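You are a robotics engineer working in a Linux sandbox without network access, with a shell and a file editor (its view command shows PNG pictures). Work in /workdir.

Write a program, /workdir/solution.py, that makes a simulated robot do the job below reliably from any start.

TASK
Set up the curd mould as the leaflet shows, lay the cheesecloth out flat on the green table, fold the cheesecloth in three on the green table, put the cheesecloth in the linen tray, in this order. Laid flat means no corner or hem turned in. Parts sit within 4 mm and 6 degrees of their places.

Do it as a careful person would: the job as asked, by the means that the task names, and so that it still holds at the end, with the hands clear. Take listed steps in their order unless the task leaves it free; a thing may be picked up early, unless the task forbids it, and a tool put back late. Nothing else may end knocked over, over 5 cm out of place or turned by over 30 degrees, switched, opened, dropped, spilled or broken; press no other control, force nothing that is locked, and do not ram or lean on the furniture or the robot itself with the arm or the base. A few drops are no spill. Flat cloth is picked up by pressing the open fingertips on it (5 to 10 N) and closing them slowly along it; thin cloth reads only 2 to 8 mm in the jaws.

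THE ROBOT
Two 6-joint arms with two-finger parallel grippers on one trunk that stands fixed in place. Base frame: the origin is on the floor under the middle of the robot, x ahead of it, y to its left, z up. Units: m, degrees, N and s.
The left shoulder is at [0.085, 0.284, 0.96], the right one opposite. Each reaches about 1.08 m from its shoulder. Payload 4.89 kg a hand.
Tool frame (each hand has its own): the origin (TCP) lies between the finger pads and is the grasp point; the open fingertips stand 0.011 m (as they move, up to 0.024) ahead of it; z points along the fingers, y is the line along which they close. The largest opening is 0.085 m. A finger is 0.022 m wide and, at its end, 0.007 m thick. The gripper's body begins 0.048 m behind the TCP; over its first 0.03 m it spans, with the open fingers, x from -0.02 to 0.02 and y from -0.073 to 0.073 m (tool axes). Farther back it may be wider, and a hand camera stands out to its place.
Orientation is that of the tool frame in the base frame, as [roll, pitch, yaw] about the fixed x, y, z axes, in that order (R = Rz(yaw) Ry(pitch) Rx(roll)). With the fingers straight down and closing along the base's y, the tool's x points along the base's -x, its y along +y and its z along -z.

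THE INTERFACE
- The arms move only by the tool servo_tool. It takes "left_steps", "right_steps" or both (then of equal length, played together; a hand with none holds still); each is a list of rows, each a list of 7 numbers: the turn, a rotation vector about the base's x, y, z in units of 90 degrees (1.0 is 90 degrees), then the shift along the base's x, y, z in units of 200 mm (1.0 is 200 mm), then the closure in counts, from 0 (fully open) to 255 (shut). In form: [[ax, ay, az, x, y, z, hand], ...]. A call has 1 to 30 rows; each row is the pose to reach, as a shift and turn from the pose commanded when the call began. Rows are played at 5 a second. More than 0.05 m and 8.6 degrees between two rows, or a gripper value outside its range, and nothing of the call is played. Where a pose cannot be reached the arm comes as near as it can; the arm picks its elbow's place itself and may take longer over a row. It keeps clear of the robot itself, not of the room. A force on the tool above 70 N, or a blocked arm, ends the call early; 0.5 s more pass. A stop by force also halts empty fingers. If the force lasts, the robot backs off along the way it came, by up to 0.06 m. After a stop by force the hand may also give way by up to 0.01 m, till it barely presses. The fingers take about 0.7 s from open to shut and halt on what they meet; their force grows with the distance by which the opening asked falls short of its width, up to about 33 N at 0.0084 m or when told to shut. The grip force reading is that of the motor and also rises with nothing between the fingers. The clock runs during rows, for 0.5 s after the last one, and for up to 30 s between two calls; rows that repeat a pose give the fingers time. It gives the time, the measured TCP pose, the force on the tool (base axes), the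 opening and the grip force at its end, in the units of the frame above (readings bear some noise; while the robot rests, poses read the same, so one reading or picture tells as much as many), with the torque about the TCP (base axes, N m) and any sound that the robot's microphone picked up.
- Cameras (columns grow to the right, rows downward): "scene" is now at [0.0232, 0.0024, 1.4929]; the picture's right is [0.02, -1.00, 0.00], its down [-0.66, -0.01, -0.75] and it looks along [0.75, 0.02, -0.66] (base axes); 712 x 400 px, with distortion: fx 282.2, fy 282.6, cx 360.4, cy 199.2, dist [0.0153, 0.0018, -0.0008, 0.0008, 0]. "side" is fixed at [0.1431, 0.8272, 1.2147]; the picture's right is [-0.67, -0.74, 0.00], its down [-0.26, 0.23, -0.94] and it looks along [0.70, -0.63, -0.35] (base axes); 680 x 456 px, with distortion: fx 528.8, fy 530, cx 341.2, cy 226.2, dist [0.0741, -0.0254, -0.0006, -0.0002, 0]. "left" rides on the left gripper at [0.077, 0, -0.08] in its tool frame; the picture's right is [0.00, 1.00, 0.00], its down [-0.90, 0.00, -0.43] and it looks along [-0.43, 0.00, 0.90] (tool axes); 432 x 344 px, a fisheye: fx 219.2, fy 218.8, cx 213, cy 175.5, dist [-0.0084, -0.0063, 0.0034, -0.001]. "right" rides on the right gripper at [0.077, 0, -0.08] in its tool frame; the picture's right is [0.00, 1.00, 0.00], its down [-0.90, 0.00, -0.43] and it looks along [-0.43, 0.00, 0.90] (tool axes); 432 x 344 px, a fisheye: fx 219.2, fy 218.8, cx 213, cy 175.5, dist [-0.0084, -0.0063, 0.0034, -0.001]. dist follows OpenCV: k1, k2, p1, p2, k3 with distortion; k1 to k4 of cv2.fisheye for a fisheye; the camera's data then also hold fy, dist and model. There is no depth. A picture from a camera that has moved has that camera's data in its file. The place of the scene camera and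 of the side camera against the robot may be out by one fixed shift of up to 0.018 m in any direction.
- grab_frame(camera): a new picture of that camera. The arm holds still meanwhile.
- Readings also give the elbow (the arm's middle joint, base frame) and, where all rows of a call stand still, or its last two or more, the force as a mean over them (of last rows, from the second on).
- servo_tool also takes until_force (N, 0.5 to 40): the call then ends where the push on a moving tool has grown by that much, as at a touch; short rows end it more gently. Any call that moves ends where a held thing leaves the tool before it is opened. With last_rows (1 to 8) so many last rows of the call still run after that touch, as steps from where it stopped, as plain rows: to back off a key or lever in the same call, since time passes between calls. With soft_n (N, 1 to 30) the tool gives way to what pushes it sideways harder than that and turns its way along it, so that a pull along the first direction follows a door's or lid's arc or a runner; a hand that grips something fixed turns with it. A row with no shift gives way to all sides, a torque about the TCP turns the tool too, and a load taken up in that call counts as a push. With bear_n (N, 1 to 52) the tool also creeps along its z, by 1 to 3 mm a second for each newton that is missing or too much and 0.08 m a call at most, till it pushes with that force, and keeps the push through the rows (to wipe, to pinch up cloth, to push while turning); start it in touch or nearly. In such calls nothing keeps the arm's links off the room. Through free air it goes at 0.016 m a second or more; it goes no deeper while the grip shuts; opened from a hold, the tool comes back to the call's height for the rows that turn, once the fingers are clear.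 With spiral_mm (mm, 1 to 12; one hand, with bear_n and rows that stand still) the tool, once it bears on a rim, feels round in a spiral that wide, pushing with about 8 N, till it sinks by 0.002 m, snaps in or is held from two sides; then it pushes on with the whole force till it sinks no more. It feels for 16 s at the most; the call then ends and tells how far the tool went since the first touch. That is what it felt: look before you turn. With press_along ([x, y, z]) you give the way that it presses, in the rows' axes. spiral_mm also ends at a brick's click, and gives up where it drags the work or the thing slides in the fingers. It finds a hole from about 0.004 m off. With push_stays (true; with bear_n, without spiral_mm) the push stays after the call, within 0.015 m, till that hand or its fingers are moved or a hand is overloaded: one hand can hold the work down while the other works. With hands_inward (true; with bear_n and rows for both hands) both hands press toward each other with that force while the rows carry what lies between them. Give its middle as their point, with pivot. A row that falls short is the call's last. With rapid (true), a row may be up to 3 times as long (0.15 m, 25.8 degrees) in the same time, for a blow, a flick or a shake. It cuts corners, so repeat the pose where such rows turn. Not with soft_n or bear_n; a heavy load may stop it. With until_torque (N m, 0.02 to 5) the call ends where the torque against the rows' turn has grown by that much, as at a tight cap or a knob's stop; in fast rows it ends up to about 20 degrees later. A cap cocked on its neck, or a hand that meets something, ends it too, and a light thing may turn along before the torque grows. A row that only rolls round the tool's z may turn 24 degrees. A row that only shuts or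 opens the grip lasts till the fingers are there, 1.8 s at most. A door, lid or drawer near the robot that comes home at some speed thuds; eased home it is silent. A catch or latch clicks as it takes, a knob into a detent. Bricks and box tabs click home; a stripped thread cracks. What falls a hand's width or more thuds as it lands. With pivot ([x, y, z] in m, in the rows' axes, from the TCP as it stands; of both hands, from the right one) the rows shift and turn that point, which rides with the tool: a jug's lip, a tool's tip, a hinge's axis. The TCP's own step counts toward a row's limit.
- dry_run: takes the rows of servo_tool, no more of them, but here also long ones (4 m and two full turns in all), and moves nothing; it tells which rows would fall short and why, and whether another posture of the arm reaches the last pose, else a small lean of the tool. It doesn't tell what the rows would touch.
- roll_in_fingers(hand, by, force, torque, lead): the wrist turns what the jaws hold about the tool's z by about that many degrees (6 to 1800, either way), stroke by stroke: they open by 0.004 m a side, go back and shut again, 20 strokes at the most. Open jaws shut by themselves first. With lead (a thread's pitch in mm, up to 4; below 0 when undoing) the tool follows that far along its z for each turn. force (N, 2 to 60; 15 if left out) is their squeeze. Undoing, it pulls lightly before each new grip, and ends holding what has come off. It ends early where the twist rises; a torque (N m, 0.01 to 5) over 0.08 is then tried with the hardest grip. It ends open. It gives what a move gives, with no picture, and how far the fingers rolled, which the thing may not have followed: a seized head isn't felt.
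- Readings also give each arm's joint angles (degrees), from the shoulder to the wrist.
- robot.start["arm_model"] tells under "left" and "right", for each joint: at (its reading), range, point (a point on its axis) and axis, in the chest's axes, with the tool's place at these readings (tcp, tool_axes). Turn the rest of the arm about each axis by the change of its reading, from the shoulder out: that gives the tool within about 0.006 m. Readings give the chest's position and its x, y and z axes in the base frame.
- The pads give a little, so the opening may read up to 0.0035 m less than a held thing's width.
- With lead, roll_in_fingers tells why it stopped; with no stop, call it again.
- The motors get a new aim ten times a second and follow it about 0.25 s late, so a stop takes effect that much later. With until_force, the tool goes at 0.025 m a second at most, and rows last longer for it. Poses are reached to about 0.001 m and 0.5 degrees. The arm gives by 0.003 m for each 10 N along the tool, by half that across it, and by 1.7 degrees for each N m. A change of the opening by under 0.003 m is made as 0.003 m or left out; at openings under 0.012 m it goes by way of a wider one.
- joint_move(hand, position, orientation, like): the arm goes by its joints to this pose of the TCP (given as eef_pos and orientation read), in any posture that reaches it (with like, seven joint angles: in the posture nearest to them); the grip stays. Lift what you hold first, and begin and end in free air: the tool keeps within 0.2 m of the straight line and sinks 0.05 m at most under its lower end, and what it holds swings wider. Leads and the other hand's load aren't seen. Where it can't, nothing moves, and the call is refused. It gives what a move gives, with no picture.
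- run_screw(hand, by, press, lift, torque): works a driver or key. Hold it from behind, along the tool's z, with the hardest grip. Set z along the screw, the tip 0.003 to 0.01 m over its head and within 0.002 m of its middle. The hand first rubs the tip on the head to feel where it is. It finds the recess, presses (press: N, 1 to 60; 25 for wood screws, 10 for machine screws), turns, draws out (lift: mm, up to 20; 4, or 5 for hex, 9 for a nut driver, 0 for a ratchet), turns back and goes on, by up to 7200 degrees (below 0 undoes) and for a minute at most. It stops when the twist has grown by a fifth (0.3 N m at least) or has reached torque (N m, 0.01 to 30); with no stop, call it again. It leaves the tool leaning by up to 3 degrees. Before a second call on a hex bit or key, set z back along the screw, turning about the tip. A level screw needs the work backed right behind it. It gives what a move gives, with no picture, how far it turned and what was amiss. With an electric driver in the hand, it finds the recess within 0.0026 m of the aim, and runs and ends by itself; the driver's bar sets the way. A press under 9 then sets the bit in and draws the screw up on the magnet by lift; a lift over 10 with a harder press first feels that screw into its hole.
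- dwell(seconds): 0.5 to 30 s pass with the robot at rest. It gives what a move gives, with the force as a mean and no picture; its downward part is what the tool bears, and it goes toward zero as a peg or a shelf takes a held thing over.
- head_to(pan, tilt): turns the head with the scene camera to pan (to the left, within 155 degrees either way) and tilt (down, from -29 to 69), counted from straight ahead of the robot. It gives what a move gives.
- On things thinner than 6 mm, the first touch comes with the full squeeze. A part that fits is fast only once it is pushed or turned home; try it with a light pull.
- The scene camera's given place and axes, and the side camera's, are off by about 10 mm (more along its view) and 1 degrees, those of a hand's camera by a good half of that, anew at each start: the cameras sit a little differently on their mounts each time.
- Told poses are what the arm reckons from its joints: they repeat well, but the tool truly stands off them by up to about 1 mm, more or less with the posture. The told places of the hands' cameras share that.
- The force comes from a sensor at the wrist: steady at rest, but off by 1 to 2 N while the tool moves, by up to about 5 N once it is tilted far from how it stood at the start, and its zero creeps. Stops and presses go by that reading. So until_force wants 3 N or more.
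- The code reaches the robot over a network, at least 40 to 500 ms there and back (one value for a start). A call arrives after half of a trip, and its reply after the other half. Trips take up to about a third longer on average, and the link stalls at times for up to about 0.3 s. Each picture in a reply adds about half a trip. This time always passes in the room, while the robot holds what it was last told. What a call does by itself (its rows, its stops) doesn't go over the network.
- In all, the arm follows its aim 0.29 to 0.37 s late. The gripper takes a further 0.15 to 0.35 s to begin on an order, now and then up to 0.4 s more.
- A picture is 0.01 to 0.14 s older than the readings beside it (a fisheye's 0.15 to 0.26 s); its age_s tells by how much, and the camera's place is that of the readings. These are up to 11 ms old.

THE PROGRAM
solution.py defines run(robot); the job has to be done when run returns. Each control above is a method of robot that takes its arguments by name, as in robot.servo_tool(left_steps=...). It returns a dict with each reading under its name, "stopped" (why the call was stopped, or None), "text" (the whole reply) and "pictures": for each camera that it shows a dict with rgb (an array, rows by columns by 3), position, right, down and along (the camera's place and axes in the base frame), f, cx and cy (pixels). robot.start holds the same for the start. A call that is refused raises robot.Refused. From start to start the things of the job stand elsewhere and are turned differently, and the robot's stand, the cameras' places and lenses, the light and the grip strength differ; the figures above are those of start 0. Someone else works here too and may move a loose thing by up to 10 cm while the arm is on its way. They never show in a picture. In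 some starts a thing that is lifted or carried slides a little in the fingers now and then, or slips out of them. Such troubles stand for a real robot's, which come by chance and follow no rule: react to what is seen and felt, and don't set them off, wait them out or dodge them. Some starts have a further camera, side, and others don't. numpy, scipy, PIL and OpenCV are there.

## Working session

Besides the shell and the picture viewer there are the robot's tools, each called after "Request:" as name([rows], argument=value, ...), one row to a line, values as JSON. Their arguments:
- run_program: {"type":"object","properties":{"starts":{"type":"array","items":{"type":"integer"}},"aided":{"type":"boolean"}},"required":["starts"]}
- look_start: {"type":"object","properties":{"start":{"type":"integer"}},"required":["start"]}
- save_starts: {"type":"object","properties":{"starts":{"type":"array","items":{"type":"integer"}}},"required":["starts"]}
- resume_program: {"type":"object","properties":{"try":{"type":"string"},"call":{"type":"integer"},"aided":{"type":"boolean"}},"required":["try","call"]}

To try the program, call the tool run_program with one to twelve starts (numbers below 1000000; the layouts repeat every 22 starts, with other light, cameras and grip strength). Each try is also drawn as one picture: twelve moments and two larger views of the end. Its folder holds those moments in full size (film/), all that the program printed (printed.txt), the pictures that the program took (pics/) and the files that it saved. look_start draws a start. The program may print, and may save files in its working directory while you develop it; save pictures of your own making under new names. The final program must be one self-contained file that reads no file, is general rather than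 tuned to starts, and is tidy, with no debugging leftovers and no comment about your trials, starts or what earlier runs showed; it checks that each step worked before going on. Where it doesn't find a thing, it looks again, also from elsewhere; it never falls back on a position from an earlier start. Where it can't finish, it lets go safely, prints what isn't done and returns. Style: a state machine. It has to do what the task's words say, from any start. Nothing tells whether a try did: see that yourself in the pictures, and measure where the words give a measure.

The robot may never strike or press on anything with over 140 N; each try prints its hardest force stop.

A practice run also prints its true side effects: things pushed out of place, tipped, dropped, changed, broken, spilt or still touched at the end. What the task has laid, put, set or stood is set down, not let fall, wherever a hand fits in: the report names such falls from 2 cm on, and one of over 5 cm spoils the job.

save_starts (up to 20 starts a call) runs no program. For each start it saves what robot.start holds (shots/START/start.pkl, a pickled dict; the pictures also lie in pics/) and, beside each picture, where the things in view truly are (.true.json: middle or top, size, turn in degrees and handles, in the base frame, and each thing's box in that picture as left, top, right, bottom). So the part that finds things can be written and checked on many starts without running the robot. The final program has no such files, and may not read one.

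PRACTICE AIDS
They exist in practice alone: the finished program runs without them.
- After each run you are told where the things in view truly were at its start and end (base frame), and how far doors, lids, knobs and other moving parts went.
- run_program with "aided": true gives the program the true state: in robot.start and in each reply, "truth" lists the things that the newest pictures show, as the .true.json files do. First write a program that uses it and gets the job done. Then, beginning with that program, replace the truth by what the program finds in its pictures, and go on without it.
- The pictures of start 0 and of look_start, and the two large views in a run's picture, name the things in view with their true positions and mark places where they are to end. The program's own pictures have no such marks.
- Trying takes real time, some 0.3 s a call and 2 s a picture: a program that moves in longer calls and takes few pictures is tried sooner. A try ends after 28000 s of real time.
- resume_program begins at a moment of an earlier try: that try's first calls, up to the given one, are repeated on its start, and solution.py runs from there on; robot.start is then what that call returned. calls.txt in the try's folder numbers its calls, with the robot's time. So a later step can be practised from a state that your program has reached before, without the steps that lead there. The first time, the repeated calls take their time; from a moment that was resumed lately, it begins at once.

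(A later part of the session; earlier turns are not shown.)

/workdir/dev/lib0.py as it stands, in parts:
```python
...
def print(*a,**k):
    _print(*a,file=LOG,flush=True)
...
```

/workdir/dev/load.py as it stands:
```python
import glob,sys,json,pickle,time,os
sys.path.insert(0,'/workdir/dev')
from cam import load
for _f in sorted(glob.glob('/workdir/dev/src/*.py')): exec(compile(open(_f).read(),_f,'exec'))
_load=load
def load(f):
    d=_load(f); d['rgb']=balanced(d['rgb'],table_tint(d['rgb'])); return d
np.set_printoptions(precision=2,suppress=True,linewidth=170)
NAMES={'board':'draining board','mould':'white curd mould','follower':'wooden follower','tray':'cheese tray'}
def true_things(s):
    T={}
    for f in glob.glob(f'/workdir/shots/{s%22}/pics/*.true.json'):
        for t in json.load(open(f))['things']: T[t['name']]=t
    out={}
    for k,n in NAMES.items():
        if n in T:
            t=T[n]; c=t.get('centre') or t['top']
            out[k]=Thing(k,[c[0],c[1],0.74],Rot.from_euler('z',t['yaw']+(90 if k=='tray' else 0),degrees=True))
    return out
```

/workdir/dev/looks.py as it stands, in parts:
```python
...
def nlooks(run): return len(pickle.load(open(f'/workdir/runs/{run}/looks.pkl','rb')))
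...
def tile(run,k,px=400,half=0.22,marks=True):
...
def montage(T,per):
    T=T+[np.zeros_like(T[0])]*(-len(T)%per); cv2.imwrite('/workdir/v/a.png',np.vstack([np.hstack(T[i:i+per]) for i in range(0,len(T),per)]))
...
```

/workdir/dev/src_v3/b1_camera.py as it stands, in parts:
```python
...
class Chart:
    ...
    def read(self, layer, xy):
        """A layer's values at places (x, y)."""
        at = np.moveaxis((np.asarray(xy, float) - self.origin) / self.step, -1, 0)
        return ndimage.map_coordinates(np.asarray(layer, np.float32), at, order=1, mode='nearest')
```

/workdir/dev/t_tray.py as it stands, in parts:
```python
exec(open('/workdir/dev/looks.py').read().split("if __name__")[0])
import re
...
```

Request:
run_program(starts=[308,309,310,311,312,313,314,315,316,317,318,319], aided=false)

```text
start 308: the program ran to its end; ended at 525 s after 229 calls; force stops 0; side effects: none; picture: runs/041_start308/film.png
truly, at the start (base frame, m): draining board middle [0.731, 0.243, 0.753], turned 31.0 degrees; white curd mould middle [0.887, 0.454, 0.769], turned -78.0 degrees; wooden follower middle [0.749, 0.444, 0.762], turned -129.0 degrees; cheesecloth middle [0.844, 0.016, 0.759], its own corners [[0.807, -0.012, 0.741], [0.858, -0.083, 0.742], [0.817, 0.095, 0.758], [0.823, 0.095, 0.741]], 19% lying open; green table top [0.875, 0.05, 0.74], turned -90.0 degrees; cheese tray top [0.825, -0.3, 0.746], turned -90.0 degrees
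truly, at the end (base frame, m): draining board middle [0.731, 0.243, 0.753], turned 31.0 degrees; white curd mould middle [0.731, 0.243, 0.787], turned -79.0 degrees; wooden follower middle [0.732, 0.243, 0.818], turned -128.0 degrees; cheesecloth middle [0.816, -0.28, 0.755], its own corners [[0.657, -0.251, 0.778], [0.665, -0.311, 0.747], [0.972, -0.329, 0.747], [0.95, -0.235, 0.747]], 30% lying open; green table top [0.875, 0.05, 0.74], turned -90.0 degrees; cheese tray top [0.825, -0.3, 0.746], turned -90.0 degrees; linen tray middle [0.825, -0.3, 0.755], turned -90.0 degrees
m+ in f+ in 17 [x+ x+] E 63 [x- x+] 61 [x+ x+] N 81 > 93 [x+ x+] E 93 [x+ x+] O 80 > 99 [+ +] F 34(117x326) [+ +] S 29(104x330) | done 3 real 1273

start 309: the program ran to its end; ended at 384 s after 181 calls; force stops 0; side effects: none; picture: runs/041_start309/film.png
truly, at the start (base frame, m): draining board middle [0.782, 0.137, 0.753], turned 11.0 degrees; white curd mould middle [0.85, 0.415, 0.769], turned -65.0 degrees; wooden follower middle [0.67, 0.398, 0.762], turned -133.0 degrees; cheesecloth middle [0.842, -0.098, 0.765], its own corners [[0.838, -0.041, 0.744], [0.825, -0.167, 0.742], [0.78, -0.096, 0.745], [0.864, -0.019, 0.741]], 17% lying open; green table top [0.875, -0.1, 0.74], turned -90.0 degrees; cheese tray top [0.825, -0.45, 0.746], turned -90.0 degrees; leaflet middle [1.034, 0.28, 0.873], turned -89.0 degrees
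truly, at the end (base frame, m): draining board middle [0.782, 0.137, 0.753], turned 11.0 degrees; white curd mould middle [0.782, 0.137, 0.787], turned -65.0 degrees; wooden follower middle [0.783, 0.138, 0.818], turned -132.0 degrees; cheesecloth middle [0.811, -0.404, 0.755], its own corners [[0.663, -0.359, 0.76], [0.689, -0.422, 0.747], [0.96, -0.446, 0.747], [0.963, -0.364, 0.767]], 29% lying open; green table top [0.875, -0.1, 0.74], turned -90.0 degrees; cheese tray top [0.825, -0.45, 0.746], turned -90.0 degrees; linen tray middle [0.825, -0.45, 0.755], turned -90.0 degrees
m+ in f+ in 15 [x+ x+] E 55 [x+ x+] E 70 [x+ x+] O 71 > 98 [+ +] F 36(118x319) [+ +] S 30(106x331) | done 3 real 993

start 310: the program ran to its end; ended at 216 s after 127 calls; force stops 0; side effects: yd cheese cloth is still touched; picture: runs/041_start310/film.png
truly, at the start (base frame, m): draining board middle [0.836, 0.204, 0.753], turned 157.0 degrees; white curd mould middle [0.814, 0.483, 0.769], turned -85.0 degrees; wooden follower middle [0.728, 0.359, 0.762], turned 10.0 degrees; cheesecloth middle [0.866, -0.111, 0.763], its own corners [[0.818, -0.105, 0.741], [0.893, -0.189, 0.744], [0.837, -0.107, 0.785], [0.871, -0.017, 0.741]], 18% lying open; green table top [0.875, -0.05, 0.74], turned -90.0 degrees; cheese tray top [0.825, -0.4, 0.746], turned -90.0 degrees; leaflet middle [1.064, 0.38, 0.873], turned -90.0 degrees; linen tray middle [0.825, -0.4, 0.755], turned -90.0 degrees
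truly, at the end (base frame, m): draining board middle [0.836, 0.204, 0.753], turned 157.0 degrees; white curd mould middle [0.836, 0.204, 0.787], turned -85.0 degrees; wooden follower middle [0.837, 0.205, 0.818], turned 11.0 degrees; cheesecloth middle [0.545, -0.126, 1.093], its own corners [[0.605, -0.115, 1.165], [0.564, -0.194, 0.967], [0.515, -0.085, 1.106], [0.581, -0.109, 1.04]], 11% lying open; green table top [0.875, -0.05, 0.74], turned -90.0 degrees; cheese tray top [0.825, -0.4, 0.746], turned -90.0 degrees
Trouble in spread: out of reach
Trouble in recover: out of reach
Trouble in recover: out of reach
Trouble in recover: out of reach
Trouble in recover: out of reach
Trouble in recover: out of reach
Trouble in recover: out of reach
Trouble in recover: out of reach
Trouble in recover: out of reach
Trouble in recover: out of reach
Trouble in recover: out of reach
Trouble in recover: out of reach
Trouble in recover: out of reach
Trouble in recover: out of reach
Trouble in recover: out of reach
Trouble in recover: out of reach
Trouble in recover: out of reach
Trouble in recover: out of reach
Trouble in recover: out of reach
Trouble in recover: out of reach
Trouble in recover: out of reach
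Not done: the cheesecloth laid flat
Not done: the cheesecloth folded in three
Not done: the cheesecloth in the tray
Trouble in finish: out of reach
m+ in f- f+ in 16 [x+ x+] N 15 [x+ x+] ! ! ! ! ! ! ! ! ! ! ! ! ! ! ! ! ! ! ! ! | done 0 real 680

start 311: the program ran to its end; ended at 456 s after 236 calls; force stops 0; side effects: none; picture: runs/041_start311/film.png
truly, at the start (base frame, m): draining board middle [0.822, 0.184, 0.753], turned 149.0 degrees; white curd mould middle [0.838, 0.501, 0.769], turned 128.0 degrees; wooden follower middle [0.851, 0.351, 0.762], turned 136.0 degrees; cheesecloth middle [0.88, -0.06, 0.767], its own corners [[0.822, -0.033, 0.746], [0.853, -0.125, 0.741], [0.807, -0.036, 0.767], [0.928, 0.02, 0.741]], 18% lying open; green table top [0.875, -0.05, 0.74], turned -90.0 degrees; cheese tray top [0.825, -0.4, 0.746], turned -90.0 degrees; leaflet middle [1.043, 0.362, 0.873], turned -89.0 degrees; linen tray middle [0.825, -0.4, 0.755], turned -90.0 degrees
truly, at the end (base frame, m): draining board middle [0.822, 0.184, 0.753], turned 149.0 degrees; white curd mould middle [0.823, 0.185, 0.787], turned 128.0 degrees; wooden follower middle [0.822, 0.184, 0.818], turned 136.0 degrees; cheesecloth middle [0.814, -0.376, 0.748], its own corners [[0.963, -0.44, 0.747], [0.967, -0.326, 0.748], [0.665, -0.329, 0.749], [0.673, -0.431, 0.759]], 37% lying open; green table top [0.875, -0.05, 0.74], turned -90.0 degrees; cheese tray top [0.825, -0.4, 0.746], turned -90.0 degrees; linen tray middle [0.825, -0.4, 0.755], turned -90.0 degrees
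m+ in f+ in 17 [x+] T 17 [x+ x+] E 33 [x+ x+] N 44 [x+ x+] E 85 > 88 [x+ x+] O 77 > 100 [+ +] F 37(121x318) [+ +] S 37(120x319) | done 3 real 1325

start 312: the program ran to its end; ended at 943 s after 453 calls; force stops 0; side effects: none; picture: runs/041_start312/film.png
truly, at the start (base frame, m): draining board middle [0.828, 0.323, 0.753], turned -127.0 degrees; white curd mould middle [0.892, 0.504, 0.769], turned 167.0 degrees; wooden follower middle [0.745, 0.538, 0.762], turned 129.0 degrees; cheesecloth middle [0.856, 0.017, 0.767], its own corners [[0.807, 0.03, 0.741], [0.848, -0.06, 0.742], [0.791, -0.009, 0.766], [0.813, 0.089, 0.742]], 19% lying open; green table top [0.875, 0.05, 0.74], turned -90.0 degrees; cheese tray top [0.825, -0.3, 0.746], turned -90.0 degrees; linen tray middle [0.825, -0.3, 0.755], turned -90.0 degrees
truly, at the end (base frame, m): draining board middle [0.828, 0.323, 0.753], turned -127.0 degrees; white curd mould middle [0.829, 0.323, 0.787], turned 167.0 degrees; wooden follower middle [0.829, 0.322, 0.818], turned 127.0 degrees; cheesecloth middle [0.811, -0.274, 0.752], its own corners [[0.661, -0.227, 0.762], [0.679, -0.298, 0.746], [0.965, -0.321, 0.747], [0.958, -0.246, 0.777]], 32% lying open; green table top [0.875, 0.05, 0.74], turned -90.0 degrees; cheese tray top [0.825, -0.3, 0.746], turned -90.0 degrees; linen tray middle [0.825, -0.3, 0.755], turned -90.0 degrees
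Trouble in spread: out of reach
m- m+ in f+ in 18 [x+ x+] E 46 [x+ x+] N 56 [x+ x+] E 95 [x+ x+] O 77 > 100 [+ +] F 33(110x326) [+ +] S 34(138x334) [x- x+] 28 34 [x+] T 31 [x+ x-] 30 [x+ x+] E 21 [x+ x+] ! T 20 [x+] T 22 [x+ x+] E 41 [x+ x+] N 85 > 87 [x+ x+] O 80 > 99 [+ +] F 33(106x325) [+ +] S 33(108x321) | done 3 real 2923

start 313: the program ran to its end; ended at 314 s after 166 calls; force stops 0; side effects: none; picture: runs/041_start313/film.png
truly, at the start (base frame, m): draining board middle [0.855, 0.275, 0.753], turned -90.0 degrees; white curd mould middle [0.823, 0.419, 0.769], turned 2.0 degrees; wooden follower middle [0.686, 0.178, 0.762], turned 131.0 degrees; cheesecloth middle [0.798, 0.008, 0.762], its own corners [[0.741, 0.0, 0.746], [0.82, -0.087, 0.741], [0.773, 0.079, 0.784], [0.753, 0.078, 0.741]], 22% lying open; green table top [0.875, 0.0, 0.74], turned -90.0 degrees; cheese tray top [0.825, -0.35, 0.746], turned -90.0 degrees; linen tray middle [0.825, -0.35, 0.755], turned -90.0 degrees
truly, at the end (base frame, m): draining board middle [0.855, 0.275, 0.753], turned -90.0 degrees; white curd mould middle [0.854, 0.276, 0.787], turned 1.0 degrees; wooden follower middle [0.855, 0.275, 0.818], turned 130.0 degrees; cheesecloth middle [0.811, -0.33, 0.756], its own corners [[0.657, -0.362, 0.747], [0.961, -0.363, 0.746], [0.976, -0.313, 0.771], [0.666, -0.287, 0.761]], 31% lying open; green table top [0.875, 0.0, 0.74], turned -90.0 degrees; cheese tray top [0.825, -0.35, 0.746], turned -90.0 degrees; linen tray middle [0.825, -0.35, 0.755], turned -90.0 degrees
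m+ in f+ in 19 [x+ x+] E 87 [x+ x+] O 79 > 98 [+ +] F 34(114x324) [+ +] S 30(100x341) | done 3 real 809

start 314: the program ran to its end; ended at 579 s after 272 calls; force stops 0; side effects: none; picture: runs/041_start314/film.png
truly, at the start (base frame, m): draining board middle [0.82, 0.232, 0.753], turned 97.0 degrees; white curd mould middle [0.868, 0.405, 0.769], turned 63.0 degrees; wooden follower middle [0.722, 0.391, 0.762], turned 154.0 degrees; cheesecloth middle [0.903, -0.052, 0.77], its own corners [[0.861, -0.022, 0.741], [0.869, -0.131, 0.741], [0.837, -0.041, 0.765], [0.945, 0.034, 0.74]], 19% lying open; green table top [0.875, 0.0, 0.74], turned -90.0 degrees; cheese tray top [0.825, -0.35, 0.746], turned -90.0 degrees
truly, at the end (base frame, m): draining board middle [0.82, 0.232, 0.753], turned 97.0 degrees; white curd mould middle [0.821, 0.231, 0.787], turned 64.0 degrees; wooden follower middle [0.821, 0.23, 0.818], turned 154.0 degrees; cheesecloth middle [0.81, -0.327, 0.753], its own corners [[0.976, -0.358, 0.747], [0.925, -0.288, 0.747], [0.649, -0.286, 0.766], [0.671, -0.365, 0.747]], 32% lying open; green table top [0.875, 0.0, 0.74], turned -90.0 degrees; cheese tray top [0.825, -0.35, 0.746], turned -90.0 degrees; linen tray middle [0.825, -0.35, 0.755], turned -90.0 degrees
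m+ in f+ in 19 [x+ x+] E 38 [x+ x+] E 49 [x+ x+] N 54 [x+ x+] N 54 [x+ x+] E 98 [x+ x+] O 79 > 99 [x+ x+] O 81 > 100 [+ +] F 33(109x328) [+ +] S 32(112x334) | done 3 real 1624

start 315: the program ran to its end; ended at 1155 s after 571 calls; force stops 0; side effects: none; picture: runs/041_start315/film.png
truly, at the start (base frame, m): draining board middle [0.801, 0.2, 0.753], turned 104.0 degrees; white curd mould middle [0.894, 0.427, 0.769], turned -74.0 degrees; wooden follower middle [0.703, 0.457, 0.762], turned -18.0 degrees; cheesecloth middle [0.809, -0.016, 0.765], its own corners [[0.764, 0.0, 0.741], [0.803, -0.107, 0.741], [0.758, 0.011, 0.766], [0.833, 0.073, 0.741]], 17% lying open; cheese tray top [0.825, -0.35, 0.746], turned -90.0 degrees; linen tray middle [0.825, -0.35, 0.755], turned -90.0 degrees
truly, at the end (base frame, m): draining board middle [0.801, 0.2, 0.753], turned 104.0 degrees; white curd mould middle [0.8, 0.201, 0.787], turned -76.0 degrees; wooden follower middle [0.8, 0.201, 0.818], turned -22.0 degrees; cheesecloth middle [0.813, -0.344, 0.752], its own corners [[0.961, -0.296, 0.767], [0.979, -0.372, 0.747], [0.671, -0.415, 0.747], [0.665, -0.304, 0.757]], 35% lying open; green table top [0.875, 0.0, 0.74], turned -90.0 degrees; cheese tray top [0.825, -0.35, 0.746], turned -90.0 degrees; linen tray middle [0.825, -0.35, 0.755], turned -90.0 degrees
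m+ in f- f+ in 16 [x+ x+] N 29 [x+] T 20 [x+ x+] E 25 [x+ x+] E 41 [x+ x+] N 36 [x+] T 35 [x+ x+] N 60 > 60 [x+ x+] N 55 > 55 [x+ x+] E 88 > 90 > 91 [x+ x+] O 78 > 100 [+ +] F 38(121x322) [+ +] S 36(144x327) [x+] T 44 [x+] T 42 [x+] T 42 [x+ x+] E 53 [x+ x+] N 85 > 86 [x+ x+] O 76 > 99 [+ +] F 35(116x319) [+ +] S 34(118x328) | done 3 real 3535

start 316: the program ran to its end; ended at 353 s after 181 calls; force stops 0; side effects: none; picture: runs/041_start316/film.png
truly, at the start (base frame, m): draining board middle [0.773, 0.402, 0.753], turned 50.0 degrees; white curd mould middle [0.832, 0.68, 0.769], turned -151.0 degrees; wooden follower middle [0.691, 0.604, 0.762], turned -159.0 degrees; cheesecloth middle [0.807, 0.15, 0.766], its own corners [[0.764, 0.149, 0.75], [0.845, 0.08, 0.741], [0.748, 0.16, 0.762], [0.753, 0.228, 0.741]], 17% lying open; cheese tray top [0.825, -0.15, 0.746], turned -90.0 degrees; linen tray middle [0.825, -0.15, 0.755], turned -90.0 degrees
truly, at the end (base frame, m): draining board middle [0.773, 0.402, 0.753], turned 50.0 degrees; white curd mould middle [0.773, 0.402, 0.787], turned -153.0 degrees; wooden follower middle [0.773, 0.402, 0.818], turned -159.0 degrees; cheesecloth middle [0.818, -0.128, 0.754], its own corners [[0.657, -0.084, 0.747], [0.95, -0.095, 0.768], [0.973, -0.182, 0.747], [0.673, -0.181, 0.747]], 33% lying open; green table top [0.875, 0.2, 0.74], turned -90.0 degrees; cheese tray top [0.825, -0.15, 0.746], turned -90.0 degrees
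m+ in f+ in 15 [x+ x+] N 44 [x+ x+] E 71 [x+ x+] O 72 > 98 [+ +] F 36(120x334) [+ +] S 34(114x339) | done 3 real 954

start 317: the program ran to its end; ended at 310 s after 163 calls; force stops 0; side effects: none; picture: runs/041_start317/film.png
truly, at the start (base frame, m): draining board middle [0.734, 0.157, 0.753], turned 156.0 degrees; white curd mould middle [0.868, 0.35, 0.769], turned -110.0 degrees; wooden follower middle [0.68, 0.341, 0.762], turned 108.0 degrees; cheesecloth middle [0.815, -0.152, 0.762], its own corners [[0.777, -0.109, 0.741], [0.793, -0.23, 0.741], [0.79, -0.097, 0.766], [0.82, -0.076, 0.742]], 17% lying open; green table top [0.875, -0.1, 0.74], turned -90.0 degrees; cheese tray top [0.825, -0.45, 0.746], turned -90.0 degrees
truly, at the end (base frame, m): draining board middle [0.734, 0.157, 0.753], turned 156.0 degrees; white curd mould middle [0.734, 0.157, 0.787], turned -111.0 degrees; wooden follower middle [0.734, 0.157, 0.818], turned 108.0 degrees; cheesecloth middle [0.812, -0.408, 0.752], its own corners [[0.668, -0.433, 0.747], [0.952, -0.466, 0.747], [0.964, -0.357, 0.755], [0.664, -0.379, 0.762]], 33% lying open; green table top [0.875, -0.1, 0.74], turned -90.0 degrees; cheese tray top [0.825, -0.45, 0.746], turned -90.0 degrees; linen tray middle [0.825, -0.45, 0.755], turned -90.0 degrees
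m+ in f+ in 16 [x+ x+] E 54 [x+ x+] N 87 > 97 [+ +] F 34(118x323) [+ +] S 30(112x315) | done 3 real 801

start 318: the program ran to its end; ended at 929 s after 427 calls; force stops 0; side effects: none; picture: runs/041_start318/film.png
truly, at the start (base frame, m): draining board middle [0.76, 0.181, 0.753], turned 87.0 degrees; white curd mould middle [0.833, 0.452, 0.769], turned 98.0 degrees; wooden follower middle [0.691, 0.371, 0.762], turned 96.0 degrees; cheesecloth middle [0.851, 0.013, 0.765], its own corners [[0.804, 0.02, 0.743], [0.867, -0.08, 0.743], [0.795, 0.008, 0.757], [0.838, 0.106, 0.741]], 18% lying open; green table top [0.875, 0.0, 0.74], turned -90.0 degrees; cheese tray top [0.825, -0.35, 0.746], turned -90.0 degrees; linen tray middle [0.825, -0.35, 0.755], turned -90.0 degrees
truly, at the end (base frame, m): draining board middle [0.756, 0.179, 0.753], turned 84.0 degrees; white curd mould middle [0.755, 0.179, 0.787], turned 94.0 degrees; wooden follower middle [0.755, 0.178, 0.818], turned 93.0 degrees; cheesecloth middle [0.813, -0.327, 0.751], its own corners [[0.662, -0.379, 0.753], [0.67, -0.289, 0.749], [0.962, -0.279, 0.758], [0.969, -0.366, 0.747]], 33% lying open; green table top [0.875, 0.0, 0.74], turned -90.0 degrees; cheese tray top [0.825, -0.35, 0.746], turned -90.0 degrees; linen tray middle [0.825, -0.35, 0.755], turned -90.0 degrees
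m+ in f+ in 17 [x+ x+] E 47 [x+ x+] N 64 > 74 [x+ x+] O 78 > 99 [+ +] F 31(102x325) [+ +] S 32(137x307) [x+ x+] E 54 [x+ x+] E 31 [x+ x+] E 31 [x+ x+] E 18 [x+] T 31 [x+ x+] E 47 [x+] T 32 [x+ x+] N 82 > 91 [x+ x+] O 76 > 97 [+ +] F 31(104x321) [+ +] S 33(111x325) | done 3 real 2768

start 319: the program ran to its end; ended at 2082 s after 933 calls; force stops 0; side effects: none; picture: runs/041_start319/film.png
truly, at the start (base frame, m): draining board middle [0.745, 0.308, 0.753], turned -97.0 degrees; white curd mould middle [0.862, 0.515, 0.769], turned -90.0 degrees; wooden follower middle [0.689, 0.489, 0.762], turned 34.0 degrees; cheesecloth middle [0.908, 0.031, 0.766], its own corners [[0.875, 0.059, 0.741], [0.913, -0.052, 0.741], [0.851, 0.03, 0.749], [0.899, 0.14, 0.741]], 18% lying open; green table top [0.875, 0.05, 0.74], turned -90.0 degrees; cheese tray top [0.825, -0.3, 0.746], turned -90.0 degrees; linen tray middle [0.825, -0.3, 0.755], turned -90.0 degrees
truly, at the end (base frame, m): draining board middle [0.745, 0.308, 0.753], turned -97.0 degrees; white curd mould middle [0.746, 0.308, 0.787], turned -89.0 degrees; wooden follower middle [0.746, 0.308, 0.818], turned 28.0 degrees; cheesecloth middle [0.681, -0.004, 0.738], its own corners [[0.575, 0.162, 0.706], [0.805, 0.111, 0.762], [0.829, -0.162, 0.741], [0.559, -0.133, 0.711]], 81% lying open; green table top [0.875, 0.05, 0.74], turned -90.0 degrees; cheese tray top [0.825, -0.3, 0.746], turned -90.0 degrees; linen tray middle [0.825, -0.3, 0.755], turned -90.0 degrees
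Not done: the cheesecloth laid flat
Not done: the cheesecloth folded in three
Not done: the cheesecloth in the tray
m+ in f- f+ in 17 [x+ x+] N 33 [x+ x+] E 72 [x+ x+] O 68 > 92 > 92 [x+ x+] O 71 > 94 [x+ x+] O 73 > 93 [x+ x+] O 74 > 93 [x+ x+] O 71 > 91 [x+ x+] O 74 > 94 [x+ x+] O 72 > 94 [x+ x+] O 74 > 93 [x+ x+] O 71 > 94 [x+ x+] O 73 > 94 [x+ x+] O 74 > 94 [x+ x+] O 71 > 94 [x+ x+] O 71 > 94 [x+ x+] O 74 > 93 [x+ x+] O 73 > 94 [x+ x+] O 68 > 93 [x+ x+] O 74 > 94 [x+ x+] O 74 > 93 [x+ x+] O 71 > 93 [x+ x+] O 74 > 93 [x+ x+] O 74 > 94 [x+ x+] O 74 > 94 [x+ x+] O 72 > 94 [x+ x+] O TIMECAP | done 0 real 5510
```

```bash
cd /workdir; grep -n "" runs/041_start310/log.txt | sed -n '/LOOK 1/,$p' | cut -c1-330 | head -40; tail -5 runs/041_start310/calls.txt | cut -c1-400
```

```text
98:   LOOK 1 113_left.png area 0.15 [0.148 0.15 ] fill 0.67 flat False [61 97 79 91] folded False None (0.67,-0.03 h0 a99 l0.54) (0.69,-0.17 h8 a100 l0.16)
99:== choose_move
100:== spread
101:#99 t=168 r=415 n11  L [0.6387, -0.049, 0.8324] F[0.2, 1.2, -0.1] w0.0620 g0 R [0.6848, -0.142, 0.8314] F[0.2, 1.2, -0.3] w0.0616 g0 
102:#100 t=170 r=420 n4  L [0.6388, -0.0485, 0.769] F[-0.2, 0.8, -0.1] w0.0620 g0 R [0.6855, -0.142, 0.7693] F[0.3, 0.3, 0.2] w0.0616 g0 
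103:#101 t=171 r=429 n5 bear_n L [0.639, -0.0489, 0.7616] F[-2.3, 0.9, 7.7] w0.0628 g3 R [0.6854, -0.1416, 0.7619] F[-1.4, 1.0, 8.7] w0.0628 g2 
104:#102 t=174 r=456 n12 bear_n L [0.619, -0.0712, 0.7673] F[0.9, 3.0, 6.3] w0.0028 g30 R [0.6816, -0.1122, 0.7677] F[2.1, -3.0, 6.9] w0.0048 g3 
105:#103 t=176 r=468 n4  L [0.6185, -0.0716, 0.7887] F[-0.4, 1.3, -0.4] w0.0028 g31 R [0.6803, -0.111, 0.7893] F[0.1, 0.3, -1.7] w0.0028 g31 
106:   PINCH ['left', 'right'] left [ 0.645 -0.055] yaw -42 lean 22 (0.67,-0.03 h0 a99 l0.54) right [ 0.676 -0.144] yaw 10 lean 22 (0.69,-0.17 h8 a100 l0.16)
107:#104 t=179 r=497 n13  L [0.7408, -0.0522, 1.1402] F[-8.1, -8.0, -1.1] w0.0032 g30 R [0.7484, -0.1232, 1.1441] F[8.5, 7.8, 2.2] w0.0028 g31 
108:#105 t=180 r=505 n30 until_force L [0.7397, -0.0518, 1.1408] F[-2.7, -2.5, 0.6] w0.0028 g30 R [0.7504, -0.1234, 1.1453] F[3.2, 1.9, 0.6] w0.0028 g31 stopped in row 3 (right hand): the force on the tool changed by as much as was asked; the commanded pose now lies on the row's line, as far along as the tool got
109:#106 t=182 r=521 n29  L [0.5666, -0.0558, 1.1443] F[-13.3, 26.9, -3.3] w0.0036 g31 R [0.5726, -0.1221, 1.1464] F[14.0, -27.2, 4.4] w0.0028 g30  row 5 (row 5: the arm would meet the other arm; short by 0.032 m and 4.0 degrees) row 5 (row 5: the arm would meet the other arm; short by 0.032 m and 3.0 degrees)
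110:== recover
111:== set_down
112:#107 t=185 r=539 n5  L [0.57, -0.0519, 1.1407] F[-6.6, 32.6, -13.5] w0.0844 g0  row 4 (row 4: the arm would meet the other arm; short by 0.028 m and 0.0 degrees)
113:== recover
114:== set_down
115:#108 t=186 r=545 n5  L [0.57, -0.0519, 1.1407] F[-6.4, 32.8, -13.2] w0.0844 g0  row 4 (row 4: the arm would meet the other arm; short by 0.03 m and 0.0 degrees)
116:== recover
117:== set_down
118:#109 t=188 r=552 n5  L [0.57, -0.0519, 1.1407] F[-6.4, 32.9, -13.3] w0.0844 g0  row 4 (row 4: the arm would meet the other arm; short by 0.03 m and 0.0 degrees)
119:== recover
120:== set_down
121:#110 t=190 r=558 n5  L [0.57, -0.052, 1.1407] F[-6.6, 32.9, -13.1] w0.0844 g0  row 4 (row 4: the arm would meet the other arm; short by 0.03 m and 0.0 degrees)
122:== recover
123:== set_down
124:#111 t=191 r=563 n5  L [0.5699, -0.052, 1.1407] F[-6.4, 32.9, -13.4] w0.0844 g0  row 4 (row 4: the arm would meet the other arm; short by 0.03 m and 0.0 degrees)
125:== recover
126:== set_down
127:#112 t=193 r=568 n5  L [0.5699, -0.052, 1.1407] F[-6.5, 32.8, -13.3] w0.0844 g0  row 4 (row 4: the arm would meet the other arm; short by 0.03 m and 0.0 degrees)
128:== recover
129:== set_down
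130:#113 t=194 r=575 n5  L [0.5699, -0.052, 1.1407] F[-6.5, 32.8, -13.3] w0.0844 g0  row 4 (row 4: the arm would meet the other arm; short by 0.03 m and 0.0 degrees)
131:== recover
132:== set_down
133:#114 t=196 r=584 n5  L [0.5699, -0.052, 1.1407] F[-6.3, 32.9, -13.3] w0.0844 g0  row 4 (row 4: the arm would meet the other arm; short by 0.03 m and 0.0 degrees)
134:== recover
135:== set_down
136:#115 t=197 r=593 n5  L [0.5699, -0.052, 1.1407] F[-6.6, 32.8, -13.1] w0.0844 g0  row 4 (row 4: the arm would meet the other arm; short by 0.03 m and 0.0 degrees)
137:== recover
123 209.6 s servo_tool
124 211.1 s servo_tool
125 212.7 s servo_tool
126 214.2 s servo_tool
127 215.8 s servo_tool
```

```bash
cd /workdir; python dev/looks.py 041_start319:2,3,4,5,6,7,8,9,10,11,13,15 400 4
```

```text
(no output)
```

View /workdir/v/a.png

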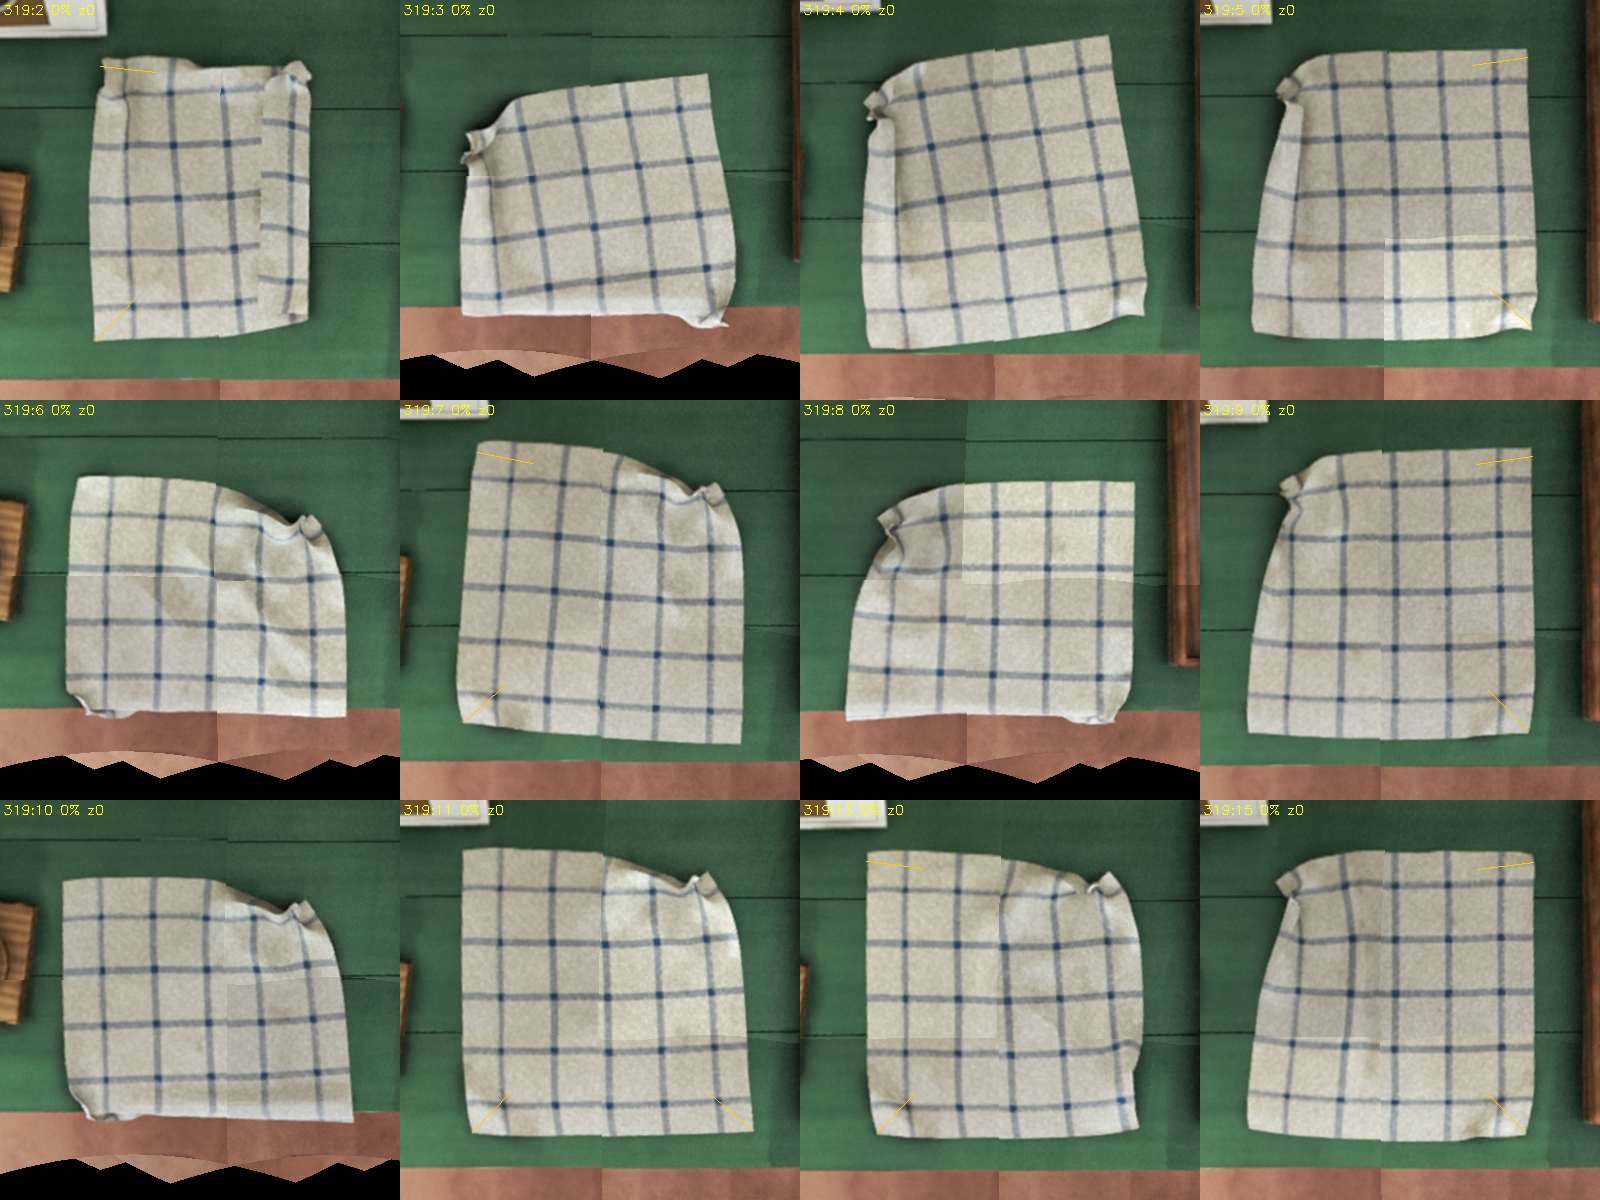

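```bash
cd /workdir; cat > dev/scan.py <<'EOF'
import re,sys,glob,numpy as np
for d in sorted(glob.glob('/workdir/runs/%s_*'%sys.argv[1])):
    st=''; n=0
    for l in open(d+'/log.txt'):
        if l.startswith('=='): st=l[3:].strip()
        if not l.startswith('#'): continue
        F=[np.linalg.norm(eval(f)) for f in re.findall(r'F(\[[^\]]*\])',l)]
        if ('short by' in l or max(F)>14 or 'left the tool' in l or 'blocked' in l) and n<6:
            n+=1; print(d[-8:],st,re.sub(r'stopped in row (\d+) \((\w+) hand\): the force on the tool changed.*','touch',l.strip())[:290])
EOF
python dev/scan.py 041; grep -h "until_force L.*R " runs/041_*/log.txt | python -c "
import sys,re
S=[]
for l in sys.stdin:
    p=[eval(x) for x in re.findall(r'[LR] (\[[^\]]*\])',l)]; S.append(round(1000*(p[0][1]-p[1][1])))
print(sorted(S))"
```

```text
start308 stow #214 t=485 r=1163 n12 bear_n L [0.6288, -0.1251, 0.7685] F[-1.4, 1.1, 15.2] w0.0084 g32 R [0.9077, -0.0945, 0.7667] F[0.2, 1.5, 7.2] w0.0063 g20
start310 spread #88 t=152 r=373 n28  L [0.622, -0.0346, 0.7791] F[-5.4, 28.2, 14.1] w0.0028 g6 R [0.6257, -0.1425, 0.7701] F[8.0, -27.9, -4.4] w0.0048 g30
start310 spread #106 t=182 r=521 n29  L [0.5666, -0.0558, 1.1443] F[-13.3, 26.9, -3.3] w0.0036 g31 R [0.5726, -0.1221, 1.1464] F[14.0, -27.2, 4.4] w0.0028 g30  row 5 (row 5: the arm would meet the other arm; short by 0.032 m and 4.0 degrees) row 5 (row 5: the arm would meet the other arm; short by 0.032 m
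start310 set_down #107 t=185 r=539 n5  L [0.57, -0.0519, 1.1407] F[-6.6, 32.6, -13.5] w0.0844 g0  row 4 (row 4: the arm would meet the other arm; short by 0.028 m and 0.0 degrees)
start310 set_down #108 t=186 r=545 n5  L [0.57, -0.0519, 1.1407] F[-6.4, 32.8, -13.2] w0.0844 g0  row 4 (row 4: the arm would meet the other arm; short by 0.03 m and 0.0 degrees)
start310 set_down #109 t=188 r=552 n5  L [0.57, -0.0519, 1.1407] F[-6.4, 32.9, -13.3] w0.0844 g0  row 4 (row 4: the arm would meet the other arm; short by 0.03 m and 0.0 degrees)
start310 set_down #110 t=190 r=558 n5  L [0.57, -0.052, 1.1407] F[-6.6, 32.9, -13.1] w0.0844 g0  row 4 (row 4: the arm would meet the other arm; short by 0.03 m and 0.0 degrees)
start312 spread #212 t=432 r=1210 n4  L [0.6988, -0.3144, 0.7949] F[1.1, 0.0, 2.0] w0.0000 g0 R [0.9267, -0.2773, 0.7923] F[-0.2, 0.8, 0.3] w0.0031 g9 stopped in row 4 (left hand): the held thing left the tool; the commanded pose is now the measured one
start312 spread #291 t=600 r=1794 n29  L [0.5529, 0.0635, 1.1451] F[-3.1, 27.6, 1.9] w0.0053 g9 R [0.551, -0.0267, 1.145] F[3.1, -25.7, -2.3] w0.0025 g35  row 5 (row 5: the arm would meet the other arm; short by 0.013 m and 1.0 degrees) row 5 (row 5: the arm would meet the other arm; short by 0.011 m and 
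start312 set_down #292 t=603 r=1817 n5  R [0.5467, -0.0251, 1.1993] F[-12.8, -16.5, -9.4] w0.0837 g0
start319 spread #416 t=929 r=2333 n4  L [0.6556, -0.0908, 0.7866] F[0.0, -0.1, 1.1] w0.0024 g4 R [0.9028, -0.0769, 0.7859] F[0.4, 0.6, -1.8] w0.0018 g32 stopped in row 4 (right hand): the held thing left the tool; the commanded pose is now the measured one
[72, 96, 103, 117, 127, 129, 145, 146, 172, 174, 178, 190, 191, 192, 193, 196, 198, 205, 205, 209, 211, 212, 212, 215, 216, 218, 220, 220, 220, 222, 222, 222, 222, 222, 225, 225, 226, 227, 227, 227, 229, 229, 230, 230, 232, 233, 234, 236, 236, 236, 236, 243, 244, 249, 250, 252, 252, 253, 254, 254, 255, 256, 258, 258, 259, 261, 262, 262, 263, 264, 264, 265, 265, 266, 266, 266, 267, 271, 271, 273, 282, 298, 331]
```

```bash
cd /workdir; cat > dev/ends.py <<'EOF'
"""ends.py RUNNO : last flat, folded and in-tray looks of each start"""
import sys
a=sys.argv[1:]; sys.argv=['x']; __name__='lib'
exec(open('/workdir/dev/looks.py').read())
T=[]
for d in sorted(glob.glob('/workdir/runs/%s_*'%a[0])):
    r=os.path.basename(d)
    if len(a)>1 and r.split('start')[1] not in a[1:]: continue
    if 'done 3' not in open(d+'/printed.txt').read(): continue
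    n=nlooks(r); row=[]
    for k,w in ((n-3,1),(n-2,0.5),(n-1,0.62)):
        im=tile(r,k,330,0.21); m=int(330*(1-w)/2); im=im[:,m:330-m].copy()
        if w<1: cv2.putText(im,r.split('start')[1],(3,14),0,0.45,(0,255,255))
        row.append(im)
    T.append(np.hstack(row))
montage(T,2 if len(T)<9 else 3)
EOF
python dev/ends.py 041
```

```text
(no output)
```

View /workdir/v/a.png

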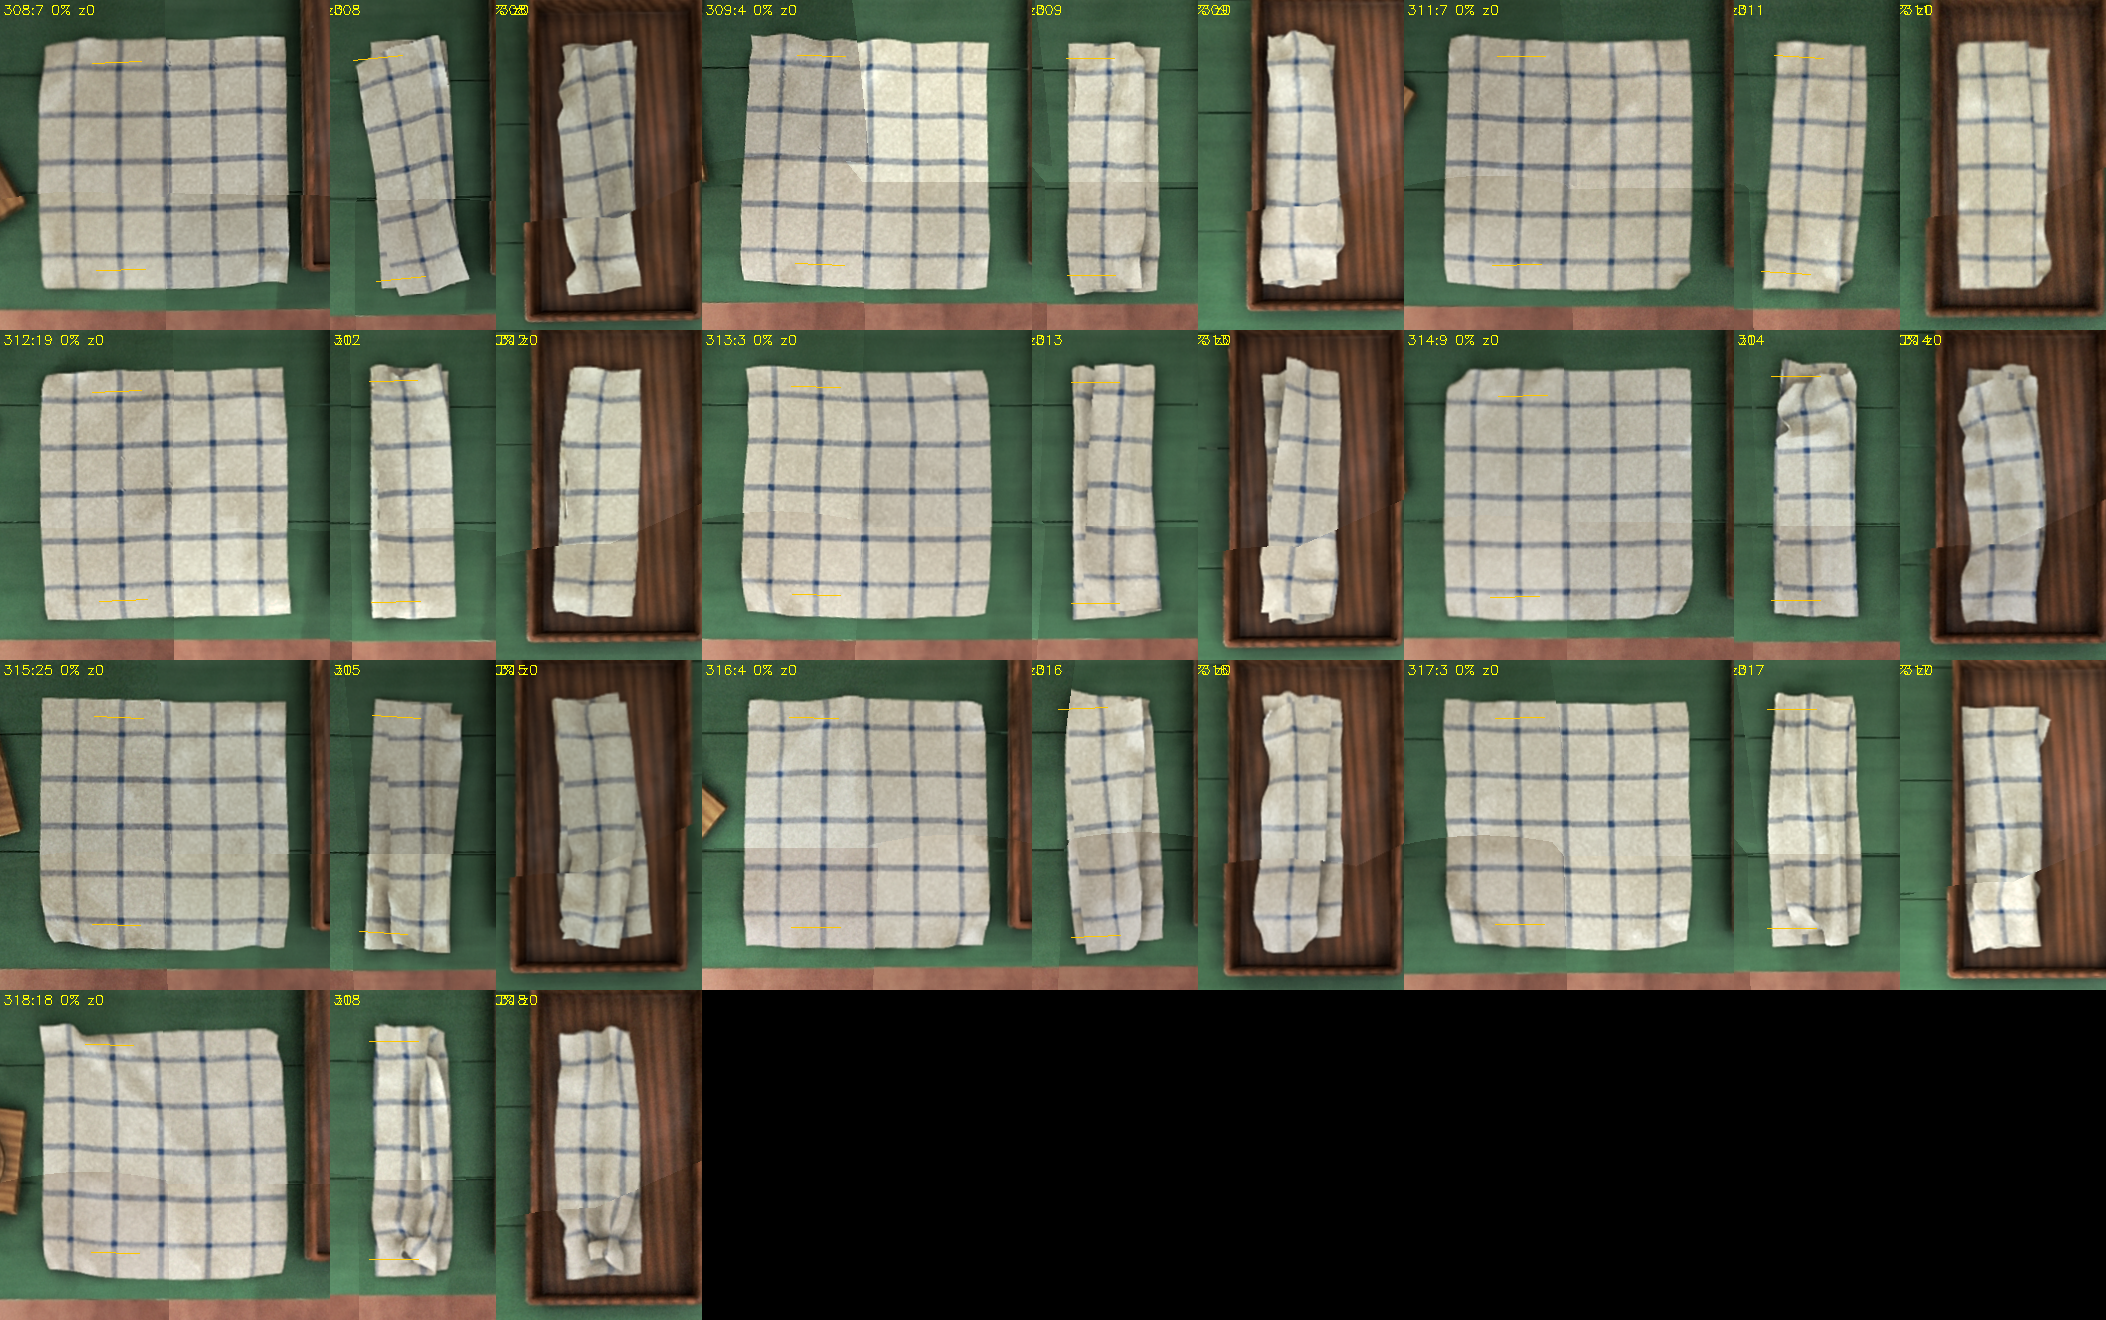

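```bash
cd /workdir; python dev/looks.py 041_start314:9,7 041_start311:7 041_start318:18 041_start317:3 041_start308:7 620 3; grep -h "LOOK" runs/041_start3{14,11,18,17,08,09,13,16,12,15}/log.txt | grep -E "area (0.9[5-9]|1\.)" | cut -c1-120
```

```text
   LOOK 5 192_left.png area 0.98 [0.318 0.322] fill 0.96 flat False [210 212 196 219] folded False None (0.64,0.13 h0 a9
   LOOK 7 229_left.png area 0.99 [0.317 0.322] fill 0.97 flat False [207 217 199 213] folded False None (0.92,-0.20 h4 a
   LOOK 9 266_left.png area 1.00 [0.322 0.319] fill 0.97 flat True [215 204 219 203] folded False None (0.92,-0.20 h2 a9
   LOOK 7 225_left.png area 1.00 [0.317 0.323] fill 0.97 flat True [206 217 216 212] folded False None (0.92,-0.25 h0 a8
   LOOK 5 183_left.png area 0.99 [0.317 0.32 ] fill 0.97 flat True [219 215 216 213] folded False None (0.91,-0.22 h0 a8
   LOOK 18 431_left.png area 0.97 [0.328 0.314] fill 0.94 flat True [205 211 208 226] folded False None (0.92,0.09 h6 a8
   LOOK 3 144_left.png area 0.97 [0.317 0.32 ] fill 0.95 flat True [208 213 219 205] folded False None (0.92,0.02 h0 a87
   LOOK 7 220_left.png area 0.99 [0.321 0.319] fill 0.97 flat True [216 215 219 207] folded False None (0.92,-0.17 h4 a9
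   LOOK 4 165_left.png area 0.98 [0.319 0.319] fill 0.96 flat True [214 217 214 211] folded False None (0.91,-0.29 h0 a8
   LOOK 3 146_left.png area 0.98 [0.317 0.319] fill 0.96 flat True [210 211 218 210] folded False None (0.92,0.13 h0 a89
   LOOK 4 165_left.png area 0.98 [0.324 0.316] fill 0.95 flat True [212 210 209 215] folded False None (0.91,0.28 h6 a88
   LOOK 3 159_left.png area 0.95 [0.32  0.311] fill 0.96 flat False [215 206 202 199] folded False None (0.62,0.15 h0 a9
   LOOK 5 196_left.png area 1.00 [0.319 0.32 ] fill 0.97 flat True [219 212 216 212] folded False None (0.60,-0.13 h0 a9
   LOOK 19 456_left.png area 0.99 [0.317 0.319] fill 0.98 flat True [215 218 218 211] folded False None (0.92,-0.13 h2 a
   LOOK 15 389_left.png area 1.00 [0.317 0.321] fill 0.98 flat True [214 220 208 216] folded False None (0.92,-0.22 h0 a
   LOOK 25 579_left.png area 0.99 [0.317 0.32 ] fill 0.97 flat True [214 216 219 204] folded False None (0.92,0.10 h0 a8
```

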